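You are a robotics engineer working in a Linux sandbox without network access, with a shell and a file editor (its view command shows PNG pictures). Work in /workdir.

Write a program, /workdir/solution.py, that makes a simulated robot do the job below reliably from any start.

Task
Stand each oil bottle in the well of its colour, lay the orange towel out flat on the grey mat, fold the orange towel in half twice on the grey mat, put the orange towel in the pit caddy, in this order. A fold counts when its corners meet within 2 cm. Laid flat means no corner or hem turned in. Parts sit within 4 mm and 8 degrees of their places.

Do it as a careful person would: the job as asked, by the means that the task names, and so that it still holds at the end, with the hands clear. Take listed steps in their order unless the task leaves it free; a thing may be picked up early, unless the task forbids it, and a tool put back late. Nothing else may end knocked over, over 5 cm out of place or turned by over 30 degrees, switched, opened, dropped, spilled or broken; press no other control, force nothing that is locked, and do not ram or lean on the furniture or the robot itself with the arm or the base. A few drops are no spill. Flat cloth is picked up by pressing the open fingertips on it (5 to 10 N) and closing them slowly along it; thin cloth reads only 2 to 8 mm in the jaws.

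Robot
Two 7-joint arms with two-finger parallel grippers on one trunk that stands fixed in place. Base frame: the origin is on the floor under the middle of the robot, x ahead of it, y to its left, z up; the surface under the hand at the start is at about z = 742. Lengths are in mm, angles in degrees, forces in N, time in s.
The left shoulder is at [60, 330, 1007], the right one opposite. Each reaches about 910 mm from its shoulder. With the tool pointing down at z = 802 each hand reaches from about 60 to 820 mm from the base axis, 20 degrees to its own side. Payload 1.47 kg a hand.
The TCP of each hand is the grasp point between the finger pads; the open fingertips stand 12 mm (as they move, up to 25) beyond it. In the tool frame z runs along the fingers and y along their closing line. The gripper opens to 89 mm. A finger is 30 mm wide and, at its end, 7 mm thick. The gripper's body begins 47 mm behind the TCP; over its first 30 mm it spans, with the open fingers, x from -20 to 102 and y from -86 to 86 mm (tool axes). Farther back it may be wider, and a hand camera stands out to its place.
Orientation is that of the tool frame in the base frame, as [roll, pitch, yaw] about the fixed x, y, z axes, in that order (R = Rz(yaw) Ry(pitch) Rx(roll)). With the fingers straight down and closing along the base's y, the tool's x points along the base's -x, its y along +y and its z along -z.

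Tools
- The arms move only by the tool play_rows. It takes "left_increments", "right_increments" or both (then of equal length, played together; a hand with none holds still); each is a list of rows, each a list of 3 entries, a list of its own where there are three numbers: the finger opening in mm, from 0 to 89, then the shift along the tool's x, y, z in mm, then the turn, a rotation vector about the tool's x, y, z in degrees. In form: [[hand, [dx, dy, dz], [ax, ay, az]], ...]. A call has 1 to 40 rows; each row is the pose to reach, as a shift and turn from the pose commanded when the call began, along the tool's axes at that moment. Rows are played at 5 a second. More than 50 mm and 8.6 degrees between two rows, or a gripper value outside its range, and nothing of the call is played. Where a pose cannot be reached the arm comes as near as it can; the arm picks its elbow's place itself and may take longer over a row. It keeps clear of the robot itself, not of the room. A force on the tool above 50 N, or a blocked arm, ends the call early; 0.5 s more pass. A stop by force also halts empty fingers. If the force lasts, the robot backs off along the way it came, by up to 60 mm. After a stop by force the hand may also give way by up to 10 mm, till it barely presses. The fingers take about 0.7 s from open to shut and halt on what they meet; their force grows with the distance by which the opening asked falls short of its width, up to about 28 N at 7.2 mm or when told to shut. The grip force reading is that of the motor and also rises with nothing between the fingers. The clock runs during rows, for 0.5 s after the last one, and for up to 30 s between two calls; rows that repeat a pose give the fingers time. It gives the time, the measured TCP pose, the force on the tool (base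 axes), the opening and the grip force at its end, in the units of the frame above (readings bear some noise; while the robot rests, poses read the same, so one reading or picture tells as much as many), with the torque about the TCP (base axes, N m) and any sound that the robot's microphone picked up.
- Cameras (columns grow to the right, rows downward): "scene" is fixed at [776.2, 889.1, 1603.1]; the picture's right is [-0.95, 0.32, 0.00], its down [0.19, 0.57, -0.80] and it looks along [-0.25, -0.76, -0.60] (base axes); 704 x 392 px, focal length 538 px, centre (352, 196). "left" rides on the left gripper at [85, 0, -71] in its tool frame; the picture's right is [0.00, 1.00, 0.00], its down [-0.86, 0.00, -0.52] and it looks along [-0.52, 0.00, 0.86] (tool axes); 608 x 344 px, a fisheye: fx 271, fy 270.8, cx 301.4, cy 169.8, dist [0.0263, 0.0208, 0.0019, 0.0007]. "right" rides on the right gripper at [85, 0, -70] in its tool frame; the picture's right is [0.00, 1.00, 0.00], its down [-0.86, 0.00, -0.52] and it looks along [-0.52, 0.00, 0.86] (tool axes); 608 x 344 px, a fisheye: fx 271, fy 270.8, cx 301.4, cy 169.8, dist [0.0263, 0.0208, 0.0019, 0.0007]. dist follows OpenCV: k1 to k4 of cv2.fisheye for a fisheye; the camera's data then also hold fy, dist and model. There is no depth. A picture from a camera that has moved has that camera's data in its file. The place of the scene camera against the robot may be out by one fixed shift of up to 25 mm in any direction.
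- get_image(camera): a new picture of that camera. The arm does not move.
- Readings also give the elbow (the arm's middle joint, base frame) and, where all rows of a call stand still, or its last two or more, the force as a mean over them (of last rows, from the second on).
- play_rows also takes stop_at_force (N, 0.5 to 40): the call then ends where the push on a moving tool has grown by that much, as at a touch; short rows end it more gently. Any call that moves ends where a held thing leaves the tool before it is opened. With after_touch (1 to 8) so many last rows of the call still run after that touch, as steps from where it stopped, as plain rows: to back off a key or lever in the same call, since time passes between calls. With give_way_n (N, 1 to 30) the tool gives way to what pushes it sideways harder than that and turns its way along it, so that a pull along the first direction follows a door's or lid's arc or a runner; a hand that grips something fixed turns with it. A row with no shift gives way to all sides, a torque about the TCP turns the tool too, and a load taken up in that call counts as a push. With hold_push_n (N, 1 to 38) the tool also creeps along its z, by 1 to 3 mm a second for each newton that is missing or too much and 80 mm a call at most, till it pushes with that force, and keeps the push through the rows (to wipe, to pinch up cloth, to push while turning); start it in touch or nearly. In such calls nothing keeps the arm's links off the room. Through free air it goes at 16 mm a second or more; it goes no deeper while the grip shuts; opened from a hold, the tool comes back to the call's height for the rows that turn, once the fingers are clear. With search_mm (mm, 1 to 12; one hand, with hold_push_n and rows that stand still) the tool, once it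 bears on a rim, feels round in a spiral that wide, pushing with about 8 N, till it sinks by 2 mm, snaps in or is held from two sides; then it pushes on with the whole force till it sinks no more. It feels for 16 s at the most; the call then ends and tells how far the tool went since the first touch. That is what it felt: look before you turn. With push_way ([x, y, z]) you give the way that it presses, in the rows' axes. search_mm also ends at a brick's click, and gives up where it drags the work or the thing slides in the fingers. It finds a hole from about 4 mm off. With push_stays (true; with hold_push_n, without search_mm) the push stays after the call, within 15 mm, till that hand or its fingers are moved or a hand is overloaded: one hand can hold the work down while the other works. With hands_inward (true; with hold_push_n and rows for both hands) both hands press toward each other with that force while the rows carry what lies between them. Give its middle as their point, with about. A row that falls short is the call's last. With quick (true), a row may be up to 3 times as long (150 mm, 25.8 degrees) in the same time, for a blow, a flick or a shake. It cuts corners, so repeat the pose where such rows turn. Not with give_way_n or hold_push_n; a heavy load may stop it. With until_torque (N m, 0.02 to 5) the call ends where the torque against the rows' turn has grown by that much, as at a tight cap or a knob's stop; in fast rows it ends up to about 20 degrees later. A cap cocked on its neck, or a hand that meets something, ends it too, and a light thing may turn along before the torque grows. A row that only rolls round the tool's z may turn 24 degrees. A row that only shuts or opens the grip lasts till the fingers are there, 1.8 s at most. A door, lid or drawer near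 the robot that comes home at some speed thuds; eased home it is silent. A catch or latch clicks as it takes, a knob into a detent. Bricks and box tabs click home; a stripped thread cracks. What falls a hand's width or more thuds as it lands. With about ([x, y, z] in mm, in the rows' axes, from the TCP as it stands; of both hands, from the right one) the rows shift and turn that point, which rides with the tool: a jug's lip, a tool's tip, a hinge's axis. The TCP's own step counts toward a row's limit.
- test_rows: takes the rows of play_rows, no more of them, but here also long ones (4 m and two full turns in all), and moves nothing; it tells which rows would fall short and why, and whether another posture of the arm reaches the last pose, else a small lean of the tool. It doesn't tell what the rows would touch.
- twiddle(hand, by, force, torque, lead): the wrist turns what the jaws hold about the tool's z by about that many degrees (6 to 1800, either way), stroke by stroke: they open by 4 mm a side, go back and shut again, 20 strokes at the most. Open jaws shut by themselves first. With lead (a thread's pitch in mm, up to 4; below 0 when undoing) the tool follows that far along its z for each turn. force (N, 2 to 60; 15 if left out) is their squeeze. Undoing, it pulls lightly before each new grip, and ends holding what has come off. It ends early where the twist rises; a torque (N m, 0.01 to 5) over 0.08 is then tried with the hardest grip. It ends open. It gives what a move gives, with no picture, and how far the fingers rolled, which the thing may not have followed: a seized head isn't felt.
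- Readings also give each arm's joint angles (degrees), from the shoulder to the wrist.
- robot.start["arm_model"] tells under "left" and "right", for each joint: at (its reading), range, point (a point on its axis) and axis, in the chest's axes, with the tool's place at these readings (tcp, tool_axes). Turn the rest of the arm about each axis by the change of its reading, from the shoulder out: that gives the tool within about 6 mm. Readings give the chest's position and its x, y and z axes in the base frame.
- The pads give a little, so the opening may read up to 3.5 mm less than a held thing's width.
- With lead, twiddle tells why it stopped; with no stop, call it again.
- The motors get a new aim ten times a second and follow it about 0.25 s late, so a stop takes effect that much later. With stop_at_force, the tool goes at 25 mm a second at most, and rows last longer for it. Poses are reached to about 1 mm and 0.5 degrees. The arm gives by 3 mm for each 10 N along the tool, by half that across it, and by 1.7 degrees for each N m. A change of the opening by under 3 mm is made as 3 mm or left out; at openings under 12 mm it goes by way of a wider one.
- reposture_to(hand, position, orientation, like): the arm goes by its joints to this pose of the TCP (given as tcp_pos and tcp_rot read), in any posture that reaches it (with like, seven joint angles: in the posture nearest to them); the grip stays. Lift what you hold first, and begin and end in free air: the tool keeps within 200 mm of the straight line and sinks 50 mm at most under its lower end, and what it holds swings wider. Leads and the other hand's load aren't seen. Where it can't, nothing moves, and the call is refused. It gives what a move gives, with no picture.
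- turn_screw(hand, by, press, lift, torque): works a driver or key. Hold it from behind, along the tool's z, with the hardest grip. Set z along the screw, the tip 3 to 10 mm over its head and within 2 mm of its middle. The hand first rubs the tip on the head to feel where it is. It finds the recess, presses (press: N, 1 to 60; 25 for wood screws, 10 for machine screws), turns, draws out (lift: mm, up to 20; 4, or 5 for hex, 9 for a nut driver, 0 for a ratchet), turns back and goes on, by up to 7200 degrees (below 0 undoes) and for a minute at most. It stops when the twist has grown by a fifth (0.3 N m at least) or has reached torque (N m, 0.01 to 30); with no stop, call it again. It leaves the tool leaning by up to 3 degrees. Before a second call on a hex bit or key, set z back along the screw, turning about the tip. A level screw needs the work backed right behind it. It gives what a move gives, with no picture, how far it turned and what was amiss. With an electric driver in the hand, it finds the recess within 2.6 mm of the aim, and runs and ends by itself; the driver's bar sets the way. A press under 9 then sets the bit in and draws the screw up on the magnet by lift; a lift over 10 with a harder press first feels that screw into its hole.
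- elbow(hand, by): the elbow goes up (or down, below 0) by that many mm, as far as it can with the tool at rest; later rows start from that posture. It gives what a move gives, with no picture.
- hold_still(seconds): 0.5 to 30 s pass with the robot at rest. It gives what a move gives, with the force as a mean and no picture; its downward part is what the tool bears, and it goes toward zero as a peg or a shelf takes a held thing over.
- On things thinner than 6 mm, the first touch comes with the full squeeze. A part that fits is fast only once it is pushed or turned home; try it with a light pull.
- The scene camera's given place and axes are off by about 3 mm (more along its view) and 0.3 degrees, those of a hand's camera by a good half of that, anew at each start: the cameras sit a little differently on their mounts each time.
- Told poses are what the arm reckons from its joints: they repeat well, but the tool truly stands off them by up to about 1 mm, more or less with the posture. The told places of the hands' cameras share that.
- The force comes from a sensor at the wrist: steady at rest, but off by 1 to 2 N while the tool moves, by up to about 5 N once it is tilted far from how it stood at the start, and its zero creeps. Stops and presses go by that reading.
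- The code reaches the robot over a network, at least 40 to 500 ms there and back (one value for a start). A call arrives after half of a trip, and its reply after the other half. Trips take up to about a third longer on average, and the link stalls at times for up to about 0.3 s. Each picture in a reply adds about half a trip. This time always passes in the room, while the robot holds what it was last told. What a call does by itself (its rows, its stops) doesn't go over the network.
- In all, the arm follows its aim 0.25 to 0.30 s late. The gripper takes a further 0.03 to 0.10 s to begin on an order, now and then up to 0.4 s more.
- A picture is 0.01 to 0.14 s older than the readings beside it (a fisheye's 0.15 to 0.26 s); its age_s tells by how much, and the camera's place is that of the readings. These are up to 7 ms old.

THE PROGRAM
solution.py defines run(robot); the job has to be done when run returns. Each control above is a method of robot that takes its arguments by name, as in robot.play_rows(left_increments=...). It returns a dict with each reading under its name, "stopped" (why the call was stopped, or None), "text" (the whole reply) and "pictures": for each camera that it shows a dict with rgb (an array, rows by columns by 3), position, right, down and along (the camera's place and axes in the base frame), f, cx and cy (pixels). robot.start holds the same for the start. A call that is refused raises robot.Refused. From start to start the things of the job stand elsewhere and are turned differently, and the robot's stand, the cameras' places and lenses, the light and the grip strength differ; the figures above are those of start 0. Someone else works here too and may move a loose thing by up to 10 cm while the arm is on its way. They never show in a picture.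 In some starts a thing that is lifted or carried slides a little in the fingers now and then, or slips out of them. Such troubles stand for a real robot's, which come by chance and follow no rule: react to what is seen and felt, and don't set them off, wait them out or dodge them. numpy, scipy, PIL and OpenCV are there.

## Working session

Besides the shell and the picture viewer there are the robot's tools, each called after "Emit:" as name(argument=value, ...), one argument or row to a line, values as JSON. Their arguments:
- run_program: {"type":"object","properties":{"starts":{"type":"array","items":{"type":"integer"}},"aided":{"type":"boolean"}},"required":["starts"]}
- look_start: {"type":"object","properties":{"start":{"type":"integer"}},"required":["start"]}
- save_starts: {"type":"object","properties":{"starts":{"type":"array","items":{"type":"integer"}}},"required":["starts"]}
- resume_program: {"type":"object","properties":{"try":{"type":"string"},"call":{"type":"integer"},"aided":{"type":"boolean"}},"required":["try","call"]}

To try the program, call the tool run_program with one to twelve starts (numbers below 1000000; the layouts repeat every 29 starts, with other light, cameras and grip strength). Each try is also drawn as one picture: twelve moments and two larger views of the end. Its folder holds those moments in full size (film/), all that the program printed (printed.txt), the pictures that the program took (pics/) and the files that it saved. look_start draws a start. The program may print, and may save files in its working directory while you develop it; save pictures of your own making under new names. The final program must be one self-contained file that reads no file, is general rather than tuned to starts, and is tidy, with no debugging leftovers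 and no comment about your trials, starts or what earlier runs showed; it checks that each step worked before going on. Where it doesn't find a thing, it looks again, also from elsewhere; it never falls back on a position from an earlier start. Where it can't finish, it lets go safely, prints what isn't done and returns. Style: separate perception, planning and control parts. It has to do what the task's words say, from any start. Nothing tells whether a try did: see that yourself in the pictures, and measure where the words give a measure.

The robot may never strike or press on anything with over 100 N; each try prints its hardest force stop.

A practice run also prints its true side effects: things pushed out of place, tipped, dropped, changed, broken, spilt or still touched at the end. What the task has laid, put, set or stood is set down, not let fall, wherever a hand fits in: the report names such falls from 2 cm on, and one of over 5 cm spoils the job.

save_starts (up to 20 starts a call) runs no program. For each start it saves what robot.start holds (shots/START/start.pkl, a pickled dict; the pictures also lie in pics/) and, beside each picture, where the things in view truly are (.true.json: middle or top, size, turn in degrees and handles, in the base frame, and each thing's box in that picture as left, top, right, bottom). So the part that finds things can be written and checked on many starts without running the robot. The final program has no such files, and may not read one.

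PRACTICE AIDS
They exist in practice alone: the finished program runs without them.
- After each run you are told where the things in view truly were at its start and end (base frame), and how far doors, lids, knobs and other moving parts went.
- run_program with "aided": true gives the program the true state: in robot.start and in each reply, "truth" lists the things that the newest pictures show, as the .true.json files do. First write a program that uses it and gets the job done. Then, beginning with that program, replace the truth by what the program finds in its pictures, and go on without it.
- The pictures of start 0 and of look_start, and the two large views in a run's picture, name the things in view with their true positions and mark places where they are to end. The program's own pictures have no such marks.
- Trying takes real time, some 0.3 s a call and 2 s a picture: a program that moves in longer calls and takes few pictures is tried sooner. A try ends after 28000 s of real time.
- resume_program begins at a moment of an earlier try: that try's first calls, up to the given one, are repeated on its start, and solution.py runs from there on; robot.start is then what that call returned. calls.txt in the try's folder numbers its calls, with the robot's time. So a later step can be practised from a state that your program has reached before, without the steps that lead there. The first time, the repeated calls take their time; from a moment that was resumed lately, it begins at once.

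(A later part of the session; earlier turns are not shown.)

View /workdir/pics/m.png

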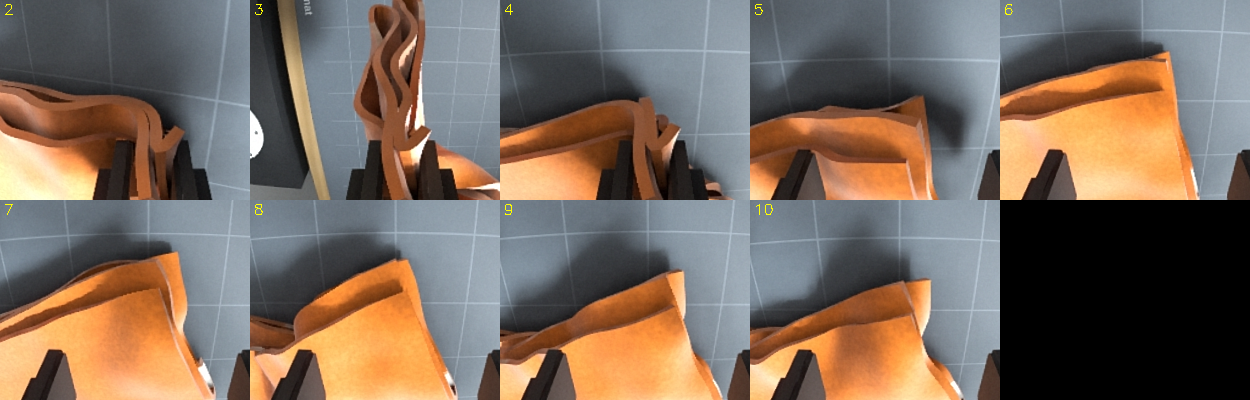

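```bash
cd /workdir && ls && wc -l src/* && cat build.sh && ls dev runs | head -200
```

```text
build.sh
dev
geo.py
last.sh
mont.py
pics
runs
shots
solution.py
src
src_bak1
src_bak2
src_bak3
src_bak4
start0
summ.py
top.py
  131 src/a_base.py
  254 src/b_see.py
  196 src/b_see2.py
  130 src/c_plan.py
  312 src/c_plan2.py
  138 src/c_plan3.py
  130 src/d_ctl.py
  184 src/e_bottles.py
  233 src/e_towel.py
 1708 total
cd /workdir; cat src/a_base.py src/b*.py src/c*.py src/d*.py src/e*.py "$@" > solution.py; python3 -m pyflakes solution.py 2>/dev/null | head; python3 -c "import ast;ast.parse(open('solution.py').read())"
dev:
an1.py
an2.py
an3.py
an4.py
cap.py
cap2.py
carry.log
chk_b.py
chk_b2.py
chk_c.py
chk_f.py
chk_g.py
chk_l.py
chk_p.py
chk_s.py
chk_t.py
chk_w.py
ctl0.py
ctl1.py
cu.py
data.py
dry.py
e1.py
e10.py
e11.py
e12.py
e13.py
e14.py
e15.py
e16.py
e17.py
e2.py
e20.py
e21.py
e3.py
e30.py
e31.py
e32.py
e33.py
e34.py
e35.py
e36.py
e4.py
e40.py
e41.py
e42.py
e43.py
e45.py
e46.py
e48.py
e5.py
e50.py
e51.py
e52.py
e53.py
e55.py
e56.py
e57.py
e58.py
e59.py
e6.py
e60.py
e61.py
e62.py
e63.py
e64.py
e65.py
e66.py
e67.py
e69.py
e7.py
e70.py
e71.py
e72.py
e73.py
e74.py
e75.py
e76.py
e77.py
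e78.py
e8.py
e9.py
edge.py
elb.py
ends.py
film.py
half.py
heaps.py
hook.py
lastn.py
lay.py
p.py
pk.py
pl.py
queue.txt
raw.py
rec.py
room.py
rooms.py
seq.py
show.py
sq.py
sw.py
tab.py
tint.py
tips.py
vp.py
wide.py
x2.py
x3.py
x4.py
x5.py
x6.py
x_common.py
zoom.py

runs:
003_start0
004_start20
005_start20
006_start0
006_start9
007_start0
008_start0
009_start0
010_start0
011_start0
012_start0
013_start0
014_start0
015_start0
016_start0
017_start0
018_start0
019_start0
020_start0
021_start0
022_start0
023_start0
023_start12
023_start21
023_start26
023_start7
023_start9
024_start0
024_start7
024_start9
025_start0
025_start7
025_start9
026_start1
026_start10
026_start11
026_start13
026_start14
026_start2
026_start26
026_start3
026_start4
026_start5
026_start6
026_start8
027_start1
027_start10
027_start2
027_start3
027_start5
028_start1
028_start10
028_start2
028_start3
028_start5
029_start11
029_start13
029_start14
029_start2
029_start4
029_start5
030_start0
031_start1
031_start10
031_start13
031_start2
031_start20
031_start3
031_start4
031_start5
032_start10
032_start13
032_start2
032_start20
033_start10
033_start12
033_start13
033_start14
033_start17
033_start19
033_start22
033_start6
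```

```bash
cd /workdir && cat src/a_base.py src/b_see.py
```

```text
"""Stands the oil bottles in their wells, spreads and folds the towel, and puts it in the caddy.

The file has five parts: geometry, perception, planning, control and the steps of the job.
Lengths are in mm, angles in degrees, forces in N; places are in the robot's base frame.
"""
from collections import namedtuple
from contextlib import suppress
from itertools import combinations, permutations, product

import cv2
import numpy as np
from scipy.spatial.transform import Rotation

# The robot
HANDS = ("left", "right")
SHOULDER = {"left": np.array([60.0, 330.0, 1007.0]), "right": np.array([60.0, -330.0, 1007.0])}
WRIST_TO_TCP = 247.0
WRIST_OFFSET = 76.0
FULL_STRETCH = 640.0            # shoulder to wrist, with the elbow not quite straight
EASY_STRETCH = 625.0
ELBOW_ROOM = 300.0              # a wrist nearer to its shoulder drives the elbow back
CAMERA_IN_TOOL = np.array([85.0, 0.0, -71.0])
CLEAR_VIEW = 21.0               # from the tool's z to the middle of what the fingers leave free
TIP = 25.0                      # how far the nearly shut fingertips stand beyond the TCP
OPEN = 89.0

# The things
TABLE = 742.0
HUES = {"red": 4.0, "yellow": 54.0, "green": 135.0, "blue": 218.0, "purple": 279.0}
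RIM = 776.5                     # height of the rings on the wells
WELL_PITCH = 35.5
WELLS_TO_TRAY = 135.0           # from the row of wells to the middle of the tray
CADDY_SIZE = (274.0, 184.0)
WELLS_TO_MIDDLE = 115.0
FLOOR = 744.5                   # floor of the tray and of the wells
BOTTLE_RADIUS = 13.0
BOTTLE_HEIGHT = 95.0
CAP_HEIGHT = 78.0               # middle of the cap over the bottle's foot
FOOT_HIDDEN = 1.3               # the foot's rounded edge looks this much farther off than it is
MAT_SIZE = np.array([494.0, 474.0])
TOWEL_LENGTH, TOWEL_WIDTH = 372.0, 257.0
CARRY = 1135.0                  # height of fingertips that carry the hanging towel
FRONT = 45.0                    # how far behind the mat's front edge the towel is laid
WIDE_HOLD = 285.0               # hands farther apart than this don't hold a short hem
DIAGONAL_HOLD = 348.0           # nor, beyond this, a long one
RIGHT_LIMIT = -260.0            # other things lie to the right of this, from the mat's middle
WALL = -340.0                   # and the right elbow meets the wall here
MARGIN = 3.0                    # the towel's outline looks this much larger than it is
PACKET = np.array([194.0, 136.0])       # the towel, folded twice
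BESIDE = 9.0                    # from an edge to the finger that is set down beside it
TRAIL_SLANT = 30.0
TRAIL_SKEW = 25.0


# ======================================================================================
# Geometry
# ======================================================================================

Pose = namedtuple("Pose", "pos yaw lean grip")
Pose.__doc__ = """A pose of a hand: the tool points down with its camera toward the heading
`yaw`; then the fingers swing out along the level vector `lean`, by its length in degrees."""


def pose_at(xy, z, yaw, grip, lean=(0.0, 0.0)):
    return Pose(np.array([xy[0], xy[1], z], float), float(yaw), np.array(lean, float), float(grip))


def norm(v):
    return float(np.linalg.norm(v))


def unit(v):
    return np.asarray(v, float) / max(norm(v), 1e-9)


def wrap(angle):
    return (angle + 180.0) % 360.0 - 180.0


def heading(v):
    return float(np.degrees(np.arctan2(v[1], v[0])))


def way(angle):
    return np.array([np.cos(np.radians(angle)), np.sin(np.radians(angle))])


def left_of(v):
    return np.array([-v[1], v[0]])


def swing(lean):
    return Rotation.from_rotvec([lean[1], -lean[0], 0.0], degrees=True)


def rotation(pose):
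    return swing(pose.lean) * Rotation.from_euler("xyz", [180.0, 0.0, pose.yaw], degrees=True)


def pose_from(position, turn, grip):
    axis = turn.apply([0.0, 0.0, 1.0])
    lean = unit(axis[:2]) * np.degrees(np.arctan2(norm(axis[:2]), -axis[2]))
    yaw = heading((swing(lean).inv() * turn).apply([1.0, 0.0, 0.0]))
    return Pose(np.array(position, float), yaw, lean, grip)


def fingertip(pose):
    return pose.pos + rotation(pose).apply([0.0, 0.0, TIP])


def by_fingertip(pose):
    """The pose that has its fingertips where the given one has its TCP."""
    return pose._replace(pos=2 * pose.pos - fingertip(pose))


def shifted(pose, xy=(0.0, 0.0), z=0.0):
    return pose._replace(pos=pose.pos + [xy[0], xy[1], z])


def project(picture, points):
    """Pixels (column, row) at which a hand camera shows points of the base frame."""
    d = np.asarray(points, float) - picture["position"]
    x, y, z = d @ picture["right"], d @ picture["down"], d @ picture["along"]
    r = np.maximum(np.hypot(x, y), 1e-9)
    angle = np.arctan2(r, z)
    k, a2 = picture["dist"], angle * angle
    scale = angle * (1 + a2 * (k[0] + a2 * (k[1] + a2 * (k[2] + a2 * k[3])))) / r
    return np.stack([picture["cx"] + picture["f"] * x * scale,
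                     picture["cy"] + picture["fy"] * y * scale], -1)


# ======================================================================================
# Perception
# ======================================================================================

def gripper_mask(picture, tool):
    """Pixels that the hand's own fingers and body may cover."""
    half = tool.grip / 2
    reach = TIP - 13.0 * (tool.grip / OPEN) ** 3
    boxes = [((-22, 24), (-70, 70), (-75, -50))]
    for side in (-1, 1):
        boxes.append(((-17, 17), (side * (half - 3), side * (half + 12)), (-25, reach + 3)))
        boxes.append(((-17, 19), (side * (half - 3), side * (half + 24)), (-50, reach - 32)))
    mask = np.zeros(picture["rgb"].shape[:2], np.uint8)
    for xs, ys, zs in boxes:
        points = [(x, y, z) for x in xs for y in np.linspace(*ys, 5) for z in zs]
        pixels = project(picture, tool.pos + rotation(tool).apply(points))
        cv2.fillConvexPoly(mask, cv2.convexHull(np.int32(np.clip(pixels, -2000, 2000))), 1)
    return mask


def sample(picture, points):
    """Colours (0 to 1) at a grid of points, and where the camera really sees them."""
    pixels = project(picture, points).astype(np.float32)
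    columns, rows = pixels[..., 0], pixels[..., 1]
    rgb = cv2.remap(picture["rgb"], columns, rows, cv2.INTER_LINEAR).astype(np.float32) / 255
    seen = cv2.remap(1 - picture["covered"], columns, rows, cv2.INTER_NEAREST) > 0
    seen &= np.hypot(columns - picture["cx"], rows - picture["cy"]) < 1.13 * picture["f"]
    return rgb, seen


class Plan:
    """A picture laid out on a level plane; rows run along x and columns along y."""

    def __init__(self, picture, middle, half, z, step):
        self.step, self.z = step, z
        half = np.broadcast_to(half, 2)
        self.origin = np.asarray(middle, float)[:2] - half
        x, y = np.meshgrid(*[o + np.arange(0, 2 * h + step / 2, step)
                             for o, h in zip(self.origin, half)], indexing="ij")
        self.xy = np.dstack([x, y])
        self.rgb, self.seen = sample(picture, np.dstack([x, y, np.full_like(x, z)]))
        self.hue, self.saturation, self.value = cv2.split(cv2.cvtColor(self.rgb, cv2.COLOR_RGB2HSV))

    def place(self, row, column):
        return self.origin + self.step * np.array([row, column], float)

    def at(self, layer, xy):
        """Values of a layer at places; 0 off the plan."""
        index = (np.asarray(xy, float).reshape(1, -1, 2) - self.origin) / self.step
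        index = index.astype(np.float32)
        values = cv2.remap(np.float32(layer), index[..., 1], index[..., 0], cv2.INTER_LINEAR)
        return values.reshape(np.shape(xy)[:-1])

    def disc(self, radius):
        size = 2 * int(round(radius / self.step)) + 1
        return cv2.getStructuringElement(cv2.MORPH_ELLIPSE, (size, size))

    def coloured(self, colour):
        least = 0.55 if colour == "yellow" else 0.38
        width = 11.0 if colour in ("red", "yellow") else 22.0
        return ((np.abs(wrap(self.hue - HUES[colour])) < width) & (self.saturation > least)
                & (self.value > 0.06) & self.seen)


def circle(radius, count=24):
    return radius * np.array([way(a) for a in np.arange(count) * 360.0 / count])


# -------------------------------------------------------------------- bottles and caddy

Ring = namedtuple("Ring", "xy colour")


def band_kernel(step, inner, outer, facing=0.0, span=180.0):
    """Averages over a ring, or over its arc within `span` of a heading."""
    size = int(np.ceil(outer / step)) + 1
    x, y = np.mgrid[-size:size + 1, -size:size + 1] * step
    r = np.hypot(x, y)
    kernel = np.clip((outer - r) / step + 0.5, 0, 1) * np.clip((r - inner) / step + 0.5, 0, 1)
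    kernel *= np.abs(wrap(np.degrees(np.arctan2(y, x)) - facing)) <= span
    return np.float32(kernel / kernel.sum())


def fit_circle(plan, layer, near, slack, high, low, facing=0.0, span=180.0):
    """The centre round which a layer is high between one pair of radii and low between another,
    and by how much."""
    fit = (cv2.filter2D(layer, -1, band_kernel(plan.step, *high, facing, span))
           - cv2.filter2D(layer, -1, band_kernel(plan.step, *low, facing, span)))
    fit[np.linalg.norm(plan.xy - near, axis=2) > slack] = -1.0
    weight = np.maximum(fit - 0.93 * fit.max(), 0)
    if not weight.any():
        return near, 0.0
    return (plan.xy * weight[..., None]).sum((0, 1)) / weight.sum(), float(fit.max())


def centre_ring(picture, xy):
    """The exact middle of a bright ring round a dark hole that lies near xy."""
    plan = Plan(picture, xy, 24.0, RIM, 0.4)
    value = np.minimum(plan.value, np.percentile(plan.at(plan.value, xy + circle(15.3)), 60))
    return fit_circle(plan, value, xy, 5.0, (14.0, 16.6), (10.0, 12.6))[0]


def miss_of_foot(picture, foot, well, colour):
    """How far a held bottle, just over its well, has to move to line up with it.

    Its foot and the ring are measured in one picture, so the camera's own errors cancel.
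    """
    facing = heading(picture["position"][:2] - well)
    plan = Plan(picture, foot, 30.0, foot[2], 0.3)
    white = plan.rgb.min(2)
    white = np.minimum(white / max(np.median(plan.at(white, foot[:2] + circle(5.0))), 0.05), 0.8)
    foot, edge = fit_circle(plan, white, foot[:2], 10.0, (11.5, 13.0), (13.0, 14.5), facing, 75.0)
    plan = Plan(picture, well, 28.0, RIM, 0.3)
    paint = np.float32(plan.saturation * plan.value * (np.abs(wrap(plan.hue - HUES[colour])) < 25))
    ring, clear = fit_circle(plan, paint, well, 6.0, (15.2, 17.0), (17.0, 18.8), facing, 70.0)
    if edge < 0.15:
        return None
    dbg('   foot',r1(foot),'ring',r1(ring-well),round(edge,2),round(clear,2))
    return (ring if clear > 0.03 else well) - foot + FOOT_HIDDEN * way(facing + 180.0)


def find_rings(picture, middle, half):
    """Empty wells. A ring that glare has bleached comes without a colour."""
    plan = Plan(picture, middle, half, RIM, 1.25)
    shade = np.log(plan.value + 0.04)
    arcs = np.sort([cv2.filter2D(shade, -1, band_kernel(plan.step, 14.0, 16.6, facing, 22.5))
                    for facing in range(0, 360, 45)], axis=0)
    contrast = arcs[:3].mean(0) - cv2.filter2D(shade, -1, band_kernel(plan.step, -1.0, 11.5))
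    contrast *= cv2.erode(np.uint8(plan.seen), plan.disc(12.0))
    peaks = (contrast > 0.6) & (contrast == cv2.dilate(contrast, plan.disc(14.0)))
    masks = {colour: plan.coloured(colour) for colour in HUES}
    rings = []
    for xy in plan.xy[peaks][np.argsort(-contrast[peaks])][:12]:
        xy = centre_ring(picture, xy)
        share = {c: plan.at(mask, xy + circle(15.3)).mean() for c, mask in masks.items()}
        colour = max(share, key=share.get)
        rings.append(Ring(xy, colour if share[colour] > 0.35 else None))
    return rings


def find_standing(picture, middle, half):
    """Places of upright bottles by colour: a coloured cap on a white shoulder."""
    plan = Plan(picture, middle, half, FLOOR + CAP_HEIGHT, 0.8)
    found = {}
    for colour in HUES:
        mask = cv2.morphologyEx(np.uint8(plan.coloured(colour)), cv2.MORPH_CLOSE, plan.disc(1.0))
        mask = cv2.morphologyEx(mask, cv2.MORPH_OPEN, plan.disc(5.5))
        count, labels, stats, _ = cv2.connectedComponentsWithStats(mask)
        palest = 0.33
        for label in range(1, count):
            if not 170 < stats[label, cv2.CC_STAT_AREA] * plan.step ** 2 < 480:
                continue
            depth = cv2.distanceTransform(np.uint8(labels == label), cv2.DIST_L2, 5)
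            depth = cv2.GaussianBlur(depth, (0, 0), 1.5)
            xy = plan.xy[depth > 0.85 * depth.max()].mean(0)
            facing = heading(picture["position"][:2] - xy)
            shoulder = [[*(xy + 12.0 * way(facing + a)), FLOOR + z]
                        for a in (-40, -20, 0, 20, 40) for z in (58.0, 63.0)]
            rgb, _ = sample(picture, np.array([shoulder]))
            tint = np.median(1 - rgb.min(2) / (rgb.max(2) + 1e-3))
            bright = np.median(rgb.max(2)) > 0.5 * plan.at(plan.value, xy + circle(5.0, 8)).mean()
            if tint < palest and bright and plan.at(plan.seen, xy + circle(11.0)).mean() > 0.8:
                palest, found[colour] = tint, xy
    return found


class Caddy(namedtuple("Caddy", "middle row side order")):
    """`middle` is the middle well, `row` the direction in which the wells follow `order`,
    and `side` says whether the tray lies to the left (1) or right (-1) of that direction."""

    @property
    def inward(self):
        return self.side * left_of(self.row)

    @property
    def tray(self):
        return self.middle + WELLS_TO_TRAY * self.inward

    def well(self, colour):
        return self.middle + (self.order.index(colour) - 2) * WELL_PITCH * self.row

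    def outline(self, margin=0.0):
        centre = self.middle + WELLS_TO_MIDDLE * self.inward
        long, short = np.array(CADDY_SIZE) / 2 + margin
        return np.array([centre + a * long * self.inward + b * short * self.row
                         for a, b in ((-1, -1), (-1, 1), (1, 1), (1, -1))])

    def distance(self, xy):
        """How far a place lies outside the caddy; below 0 inside it."""
        return -cv2.pointPolygonTest(np.float32(self.outline()), (float(xy[0]), float(xy[1])), True)


def fit_row(places, indices):
    """Middle and direction of the row of wells through places with known numbers."""
    places, along = np.array(places), (np.array(indices) - 2.0) * WELL_PITCH
    row = unit((along - along.mean()) @ (places - places.mean(0)))
    return places.mean(0) - along.mean() * row, row


def find_row(rings):
    """Five rings in a row at the wells' pitch, in their order."""
    for first, last in combinations(rings, 2):
        if abs(norm(last.xy - first.xy) - 4 * WELL_PITCH) < 7:
            wanted = np.linspace(first.xy, last.xy, 5)
            row = [min(rings, key=lambda ring: norm(ring.xy - xy)) for xy in wanted]
            if all(norm(ring.xy - xy) < 3.5 for ring, xy in zip(row, wanted)):
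                return row
    return None


def read_caddy(picture, row):
    """The caddy from its five empty wells; None if their colours can't be told."""
    named = [ring.colour for ring in row if ring.colour]
    if len(set(named)) < max(4, len(named)):
        return None
    spare = [colour for colour in HUES if colour not in named]
    order = tuple(ring.colour or spare[0] for ring in row)
    middle, direction = fit_row([ring.xy for ring in row], range(5))
    plan = Plan(picture, middle, 280.0, RIM - 10, 2.0)

    def wall_brightness(caddy):
        corners = caddy.outline(-3.0)
        walls = np.concatenate([np.linspace(corners[a], corners[b], 30)[6:]
                                for a, b in ((0, 3), (1, 2))])
        seen = plan.at(plan.seen, walls) > 0.9
        return np.median(plan.at(plan.value, walls)[seen]) if seen.sum() > 8 else 1.0

    return min((Caddy(middle, direction, side, order) for side in (1, -1)), key=wall_brightness)


def refit_caddy(caddy, rings, bottles):
    """A known caddy's new place, from its empty wells and the bottles in the others."""
    marks = [(ring.xy, ring.colour) for ring in rings] + [(xy, c) for c, xy in bottles.items()]
    named = [(xy, caddy.order.index(colour)) for xy, colour in marks if colour]
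    trials = [caddy]
    for (a, i), (b, j) in combinations(named, 2):
        if i != j and abs(norm(a - b) - abs(i - j) * WELL_PITCH) < 5:
            middle, row = fit_row([a, b], [i, j])
            trials.append(caddy._replace(middle=middle, row=row))
    best = []
    for trial in trials:
        hits = {}
        for xy, colour in marks:
            for index, name in enumerate(caddy.order):
                if colour in (name, None) and norm(xy - trial.well(name)) < 5:
                    hits.setdefault(index, xy)
        if len(hits) > len(best):
            best = hits
    if len(best) < 3:
        return None
    middle, row = fit_row(list(best.values()), list(best))
    return caddy._replace(middle=middle, row=row)
```

```bash
cd /workdir && cat src/b_see2.py src/c_plan.py
```

```text
# ------------------------------------------------------------------------ mat and towel

class Mat(namedtuple("Mat", "middle out")):
    """`out` runs along the mat's sides, away from the robot."""

    @property
    def left(self):
        return left_of(self.out)

    def place(self, depth, side):
        """The place `depth` behind the mat's front edge and `side` to the left of its middle."""
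        return self.middle + (depth - MAT_SIZE[0] / 2) * self.out + side * self.left

    def depth(self, xy):
        return (xy - self.middle) @ self.out + MAT_SIZE[0] / 2

    def side(self, xy):
        return (xy - self.middle) @ self.left

    def margin(self, points):
        """How far the outermost of some points lies inside the mat."""
        offsets = np.abs((np.asarray(points) - self.middle) @ np.transpose([self.out, self.left]))
        return float((MAT_SIZE / 2 - offsets).min())


def find_mat(picture, middle):
    """The rectangle of the mat's size that is grey inside its edge and wood outside it."""
    plan = Plan(picture, middle, 600.0, TABLE, 3.0)
    red, _, blue = cv2.split(plan.rgb)
    warmth = np.clip(((red - blue) / (red + blue + 0.02) - 0.06) / 0.06, -1, 1) * plan.seen
    grid = np.dstack(np.mgrid[-122:123, -122:123] * plan.step)
    best, mat = 0.3, None
    for angle in range(-44, 45, 2):
        axes = np.transpose([way(angle), way(angle + 90)])
        beyond = (np.abs(grid @ axes) - MAT_SIZE / 2).max(2)
        outside, inside = (beyond > 0) & (beyond < 15), (beyond < 0) & (beyond > -15)
        kernel = np.float32(outside / outside.sum() - inside / inside.sum()) / 2
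        fit = cv2.filter2D(np.float32(warmth), -1, kernel, borderType=cv2.BORDER_CONSTANT)
        if fit.max() > best:
            best = fit.max()
            mat = Mat(plan.place(*np.unravel_index(fit.argmax(), fit.shape)), way(angle))
    return mat


Tip = namedtuple("Tip", "xy inward angle to_stripe index")
Edge = namedtuple("Edge", "length bulge stripe_off stripe_slant")
Edge.__doc__ = """A piece of the outline: how far it strays from its chord, how far from its middle
the stripe runs into it, and by how many degrees the stripe is out of square there."""


class Box(namedtuple("Box", "middle out depth width")):
    def place(self, depth, side):
        """The place so far behind the middle and to the left of it."""
        return self.middle + depth * self.out + side * left_of(self.out)

    @property
    def corners(self):
        return np.array([self.place(a * self.depth / 2, b * self.width / 2)
                         for a, b in ((-1, 1), (-1, -1), (1, -1), (1, 1))])


def fit_line(points):
    """A point on the line through points, and its direction."""
    return points.mean(0), np.linalg.svd(points - points.mean(0), full_matrices=False)[2][0]


def crossing(a, b):
    return a[0] + a[1] * (left_of(b[1]) @ (b[0] - a[0])) / (left_of(b[1]) @ a[1])


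class Cloth:
    """The towel's outline, counterclockwise with a point every PITCH mm."""

    PITCH = 2.0

    def __init__(self, plan, mask, white):
        contour = max(cv2.findContours(mask, cv2.RETR_EXTERNAL, cv2.CHAIN_APPROX_NONE)[0], key=len)
        points = plan.origin + plan.step * contour[:, 0, ::-1]
        points = np.mean([np.roll(points, k, 0) for k in range(-2, 3)], axis=0)
        if cv2.contourArea(np.float32(points), True) < 0:
            points = points[::-1]
        run = np.cumsum(np.linalg.norm(points - np.roll(points, 1, 0), axis=1))
        marks = np.arange(run[0], run[-1], self.PITCH)
        self.outline = np.transpose([np.interp(marks, run, column) for column in points.T])
        self.area = cv2.contourArea(np.float32(self.outline))
        self.spread = self.area / (TOWEL_LENGTH * TOWEL_WIDTH)
        self.middle = plan.xy[mask > 0].mean(0)
        tangent = np.roll(self.outline, -3, 0) - np.roll(self.outline, 3, 0)
        normal = tangent[:, ::-1] * [-1, 1] / np.linalg.norm(tangent, axis=1)[:, None].clip(1e-6)
        self.stripe = plan.xy[cv2.erode(np.uint8(white), plan.disc(3.0)) > 0]
        self.whole = plan.at(plan.seen, self.outline - 5.0 * normal).min() > 0.5

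    def run(self, first, last):
        """Indices of the outline from one index to another."""
        count = len(self.outline)
        return (first + np.arange((last - first) % count + 1)) % count

    def tips(self):
        """The corners of the outline, in their order along it."""
        ahead = np.roll(self.outline, -11, 0) - self.outline
        behind = np.roll(self.outline, 11, 0) - self.outline
        angles = np.degrees(np.arctan2(behind[:, 1], behind[:, 0])
                            - np.arctan2(ahead[:, 1], ahead[:, 0])) % 360
        least = np.min([np.roll(angles, k) for k in range(-9, 10)], axis=0)
        return [Tip(self.outline[i], unit(unit(ahead[i]) + unit(behind[i])), angles[i],
                    np.linalg.norm(self.stripe - self.outline[i], axis=1).min(initial=200.0), i)
                for i in np.flatnonzero((angles == least) & (angles < 145))]

    def edge(self, first, second):
        """Describes the outline between two tips, taken the shorter way round."""
        points = self.outline[min(self.run(first.index, second.index),
                                  self.run(second.index, first.index), key=len)]
        along, length = unit(second.xy - first.xy), norm(second.xy - first.xy)
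        bulge = np.abs((points - first.xy) @ left_of(along)).max()
        gaps = np.linalg.norm(self.stripe[:, None] - points[::3], axis=2).min(1, initial=99.0)
        if not (gaps < 8.0).any():
            return Edge(length, bulge, None, None)
        end = np.median(self.stripe[gaps < 8.0], axis=0)
        near = self.stripe[np.linalg.norm(self.stripe - end, axis=1) < 70.0]
        slant = np.degrees(np.arcsin(min(abs(unit(near.mean(0) - end) @ along), 1.0)))
        return Edge(length, bulge, (end - first.xy) @ along - length / 2, slant)

    def lengthwise(self, a, b):
        """How nearly (0 to 1) the stripe runs along the line between two places; 0 if it hardly shows."""
        if len(self.stripe) < 300:
            return 0.0
        middle, along = fit_line(self.stripe)
        spreads = ((self.stripe - middle) @ np.transpose([along, left_of(along)])).std(0)
        return float(along @ unit(a - b)) ** 2 if spreads[0] > max(30.0, 2.2 * spreads[1]) else 0.0

    def is_flat(self):
        """Whether the outline has the towel's full size and four square corners."""
        box = self.box(way(0.0))
        tips = np.array([tip.xy for tip in self.tips() if tip.angle < 120.0] or [self.middle])
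        gaps = np.linalg.norm(tips[:, None] - box.corners, axis=2).min(0)
        return (self.spread > 0.965 and gaps.max() < 24.0 and max(box.depth, box.width) > TOWEL_LENGTH
                and min(box.depth, box.width) > TOWEL_WIDTH - 7.0)

    def corners(self, box):
        """Where the lines along the four sides meet: near left, near right, far right, far left."""
        ends, lines = box.corners, []
        for start, end in zip(ends, np.roll(ends, -1, 0)):
            along, across = ((self.outline - start) @ axis for axis in (unit(end - start), left_of(unit(end - start))))
            lines.append(fit_line(self.outline[(np.abs(along / norm(end - start) - 0.5) < 0.36) & (np.abs(across) < 40.0)]))
        return np.array([crossing(lines[k - 1], lines[k]) for k in range(4)])

    def stack(self, out):
        """Where the packet's outermost layers end at its far left corner, and the direction of its long sides."""
        box = self.box(out)
        near_left, _, far_right, far_left = self.corners(box)
        out = unit(unit(far_left - near_left) + left_of(unit(far_right - far_left)) + box.out)
        axes = np.array([out, left_of(out)])
        near = self.outline[np.linalg.norm(self.outline - far_left, axis=1) < 50.0]
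        return ((near @ axes.T).max(0) - MARGIN) @ axes, out

    def reach(self, xy, direction):
        """How far the outline lies from a place inside it."""
        along, beside = ((self.outline - xy) @ axis for axis in (direction, left_of(direction)))
        return float(np.median(along[(along > 0.0) & (np.abs(beside) < 20.0)]))

    def box(self, out):
        """The least rectangle round the outline; its `out` is the side nearest to that given."""
        angle = cv2.minAreaRect(np.float32(self.outline))[2]
        out = max((way(angle + 90 * k) for k in range(4)), key=lambda side: side @ out)
        axes = np.array([out, left_of(out)])
        low, high = np.percentile(self.outline @ axes.T, [2, 98], axis=0)
        return Box((low + high) / 2 @ axes, out, *(high - low))


def find_towel(picture, middle, z=TABLE + 4.0):
    """The largest orange patch, with the white stripe that runs through it."""
    plan = Plan(picture, middle, 480.0, z, 1.25)
    red, green, _ = cv2.split(plan.rgb)
    tint = cv2.GaussianBlur((red - green) / (red + green + 0.04), (0, 0), 0.8)
    vivid = (tint > 0.175) & (plan.saturation > 0.55) & plan.seen
    core = np.uint8(vivid & (np.abs(plan.hue - 23.0) < 9.0))
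    core = cv2.morphologyEx(core, cv2.MORPH_OPEN, plan.disc(4.0))
    count, labels = cv2.connectedComponents(cv2.dilate(core, plan.disc(22.0)))
    areas = np.bincount(labels[core > 0], minlength=count) * plan.step ** 2
    reds = np.bincount(labels[vivid & (np.abs(wrap(plan.hue)) < 8.0)], minlength=count)
    areas[reds * plan.step ** 2 > 0.15 * areas] = 0.0        # the tape gun's roll has a red hub
    if areas.max() < 9000.0:
        return None
    near = labels == areas.argmax()
    core = near & (core > 0)
    orange = near & (tint > 0.62 * np.median(tint[core])) & (plan.hue > 8.0) & (plan.hue < 40.0)
    orange = cv2.morphologyEx(np.uint8(orange & plan.seen), cv2.MORPH_OPEN, plan.disc(2.5))
    between = cv2.morphologyEx(orange, cv2.MORPH_CLOSE, plan.disc(45.0)) > 0
    level = cv2.blur(green * core, (91, 91)) / cv2.blur(np.float32(core), (91, 91)).clip(1e-3)
    pale = plan.saturation < 0.3
    beside = np.uint8(pale & (green > 1.6 * level)) & cv2.dilate(orange, plan.disc(34.0))
    white = (between & pale & (green > 1.25 * level)) | (cv2.morphologyEx(beside, cv2.MORPH_OPEN, plan.disc(2.5)) > 0)
    mask = cv2.morphologyEx(orange | np.uint8(white), cv2.MORPH_CLOSE, plan.disc(4.0))
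    return Cloth(plan, mask, white)


# ======================================================================================
# Planning
# ======================================================================================

def bearing(hand, xy):
    """Heading from a hand's shoulder to a place."""
    return heading(np.asarray(xy)[:2] - SHOULDER[hand][:2])


def roll(hand, pose):
    """About the angle of the wrist's last joint; 0 with the camera away from the shoulder."""
    return wrap(pose.yaw - bearing(hand, pose.pos))


def wrist_of(hand, pose):
    """The way from the shoulder to the wrist, and the tool's z."""
    axis = rotation(pose).apply([0.0, 0.0, 1.0])
    return pose.pos - WRIST_TO_TCP * axis - SHOULDER[hand], axis


def stretch(hand, pose):
    """How far the arm has to reach for a pose."""
    wrist, axis = wrist_of(hand, pose)
    return float(np.hypot(wrist @ axis, norm(np.cross(wrist, axis)) - WRIST_OFFSET))


def strain(hand, pose):
    """By how much the wrist is too far from the shoulder or too near to it."""
    return max(stretch(hand, pose) - EASY_STRETCH, ELBOW_ROOM - norm(wrist_of(hand, pose)[0][:2]), 0.0)


def easiest(hand, poses):
    """The first of some poses that doesn't strain the arm, or else the one that does so least."""
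    strained = []
    for pose in poses:
        if not strain(hand, pose):
            return pose
        strained.append(pose)
    return min(strained, key=lambda pose: strain(hand, pose))


def within_reach(hand, pose):
    """Brings the fingertips to a pose's place, swung out or in just as far as the arm needs."""
    outward = way(bearing(hand, pose.pos))
    return easiest(hand, (by_fingertip(pose._replace(lean=pose.lean + extra * outward))
                          for extra in sorted(range(-36, 61, 3), key=abs)))


def drawn_in(hand, pose, limit=FULL_STRETCH):
    """The pose, moved toward the shoulder just as far as the arm needs."""
    inward = -way(bearing(hand, pose.pos))
    while stretch(hand, pose) > limit:
        pose = shifted(pose, 3.0 * inward)
    return pose


def view_pose(hand, xy, height, yaw=None):
    """Puts the hand's camera over a place on the table, or as nearly over it as it gets."""
    outward = bearing(hand, xy)
    yaw = outward if yaw is None else yaw

    def tilted(extra):
        pose = pose_at(xy, TABLE, yaw, OPEN, CLEAR_VIEW * way(yaw) + extra * way(outward))
        ray = rotation(pose).apply([*way(CLEAR_VIEW) @ [[0.0, 0.0, 1.0], [-1.0, 0.0, 0.0]]])
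        return pose._replace(pos=pose.pos + ray * height / ray[2] - rotation(pose).apply(CAMERA_IN_TOOL))

    return drawn_in(hand, easiest(hand, map(tilted, sorted(range(-20, 50, 2), key=abs))), EASY_STRETCH)


def rest_pose(hand):
    return pose_at((520.0, 400.0) if hand == "left" else (400.0, -450.0), 1080.0, 0.0, OPEN)


def blend(hand, a, b, share):
    """The pose part of the way from a to b; the wrist never rolls through its far side."""
    turn = roll(hand, b) - roll(hand, a) + wrap(bearing(hand, b.pos) - bearing(hand, a.pos))
    return Pose(a.pos + (b.pos - a.pos) * share, a.yaw + turn * share,
                a.lean + (b.lean - a.lean) * share, a.grip + (b.grip - a.grip) * share)


def rows_needed(hand, a, b, step):
    turn = blend(hand, a, b, 1.0).yaw - a.yaw
    slant = np.radians(max(norm(a.lean), norm(b.lean)))
    angle = np.hypot(turn, norm(b.lean - a.lean)) * (1 + 0.35 * slant)
    return int(np.ceil(max(norm(b.pos - a.pos) / step, angle / 7.8, 1.0)))


# ------------------------------------------------------------------------------ bottles

Grip = namedtuple("Grip", "depth height width opening release turns pitches")
Grip.__doc__ = """Where a bottle is held: how far beyond the TCP and how high over its foot; its width there;
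the openings for taking and leaving it; and the yaws against the row and the pitches that fit at a well."""
BY_BODY = Grip(0.0, 66.0, 26.0, 46.0, 42.0, (0.0, 180.0), range(0, 21, 5))
BY_CAP = Grip(17.0, 80.0, 18.0, 38.0, 26.0, (90.0, -90.0), range(15, 41, 5))
OVER_BOTTLES = BOTTLE_HEIGHT + 8.0      # lift that takes a held bottle over the others


class BottleGrasp(namedtuple("BottleGrasp", "grip pitch pick_yaw place_yaw")):
    def pose(self, xy, yaw, lift, opening):
        """The pose of the left hand round an upright bottle that is `lift` above the caddy's floor."""
        z = FLOOR + self.grip.height + lift + (0.1 * self.pitch if self.grip is BY_BODY else 0.0)
        pose = pose_at(xy, z, yaw, opening, self.pitch * way(yaw))
        return pose._replace(pos=pose.pos - rotation(pose).apply([0.0, 0.0, self.grip.depth]))


def finger_room(xy, yaw, opening, others):
    """The clearance between open fingers round a bottle and other upright bottles."""
    offsets = np.abs((np.reshape(others, (-1, 2)) - xy) @ np.transpose([way(yaw), left_of(way(yaw))]))
    beyond = (offsets - [15.0, opening / 2 + 12.0]).clip(0)
    return np.linalg.norm(beyond, axis=1).min(initial=99.0) - BOTTLE_RADIUS


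def plan_bottle(caddy, bottle, colour, others):
    """The most upright way to carry a bottle to its well.

    Fingers round its body have to close across the row, to pass the bottles beside it. Where the
    arm doesn't reach the row in that way, they hold the cap and close along the row.
    """
    well, options = caddy.well(colour), []
    for grip in (BY_BODY, BY_CAP):
        for pitch, turn, skew, aside in product(grip.pitches, grip.turns, (0, -10, 10), (0, -30, 30, -60, 60, 90)):
            yaw = heading(caddy.row) + turn + skew
            grasp = BottleGrasp(grip, pitch, (bearing("left", bottle) if pitch else yaw) + aside, yaw)
            poses = grasp.pose(bottle, grasp.pick_yaw, OVER_BOTTLES, 0.0), grasp.pose(well, yaw, OVER_BOTTLES, 0.0)
            need, wrist = max(stretch("left", pose) for pose in poses), max(abs(roll("left", pose)) for pose in poses)
            cost = (pitch + 0.7 * abs(skew) + 0.05 * (wrist + abs(aside)) + 0.5 * max(wrist - 110.0, 0.0)
                    + 0.2 * max(need - EASY_STRETCH, 0.0) + 5.0 * max(need - FULL_STRETCH, 0.0) + 15.0 * (grip is BY_CAP)
                    + 4.0 * max(3.0 - finger_room(bottle, grasp.pick_yaw, grip.opening, others), 0.0))
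            options.append((cost, grasp))
    return min(options, key=lambda entry: entry[0])[1]
```

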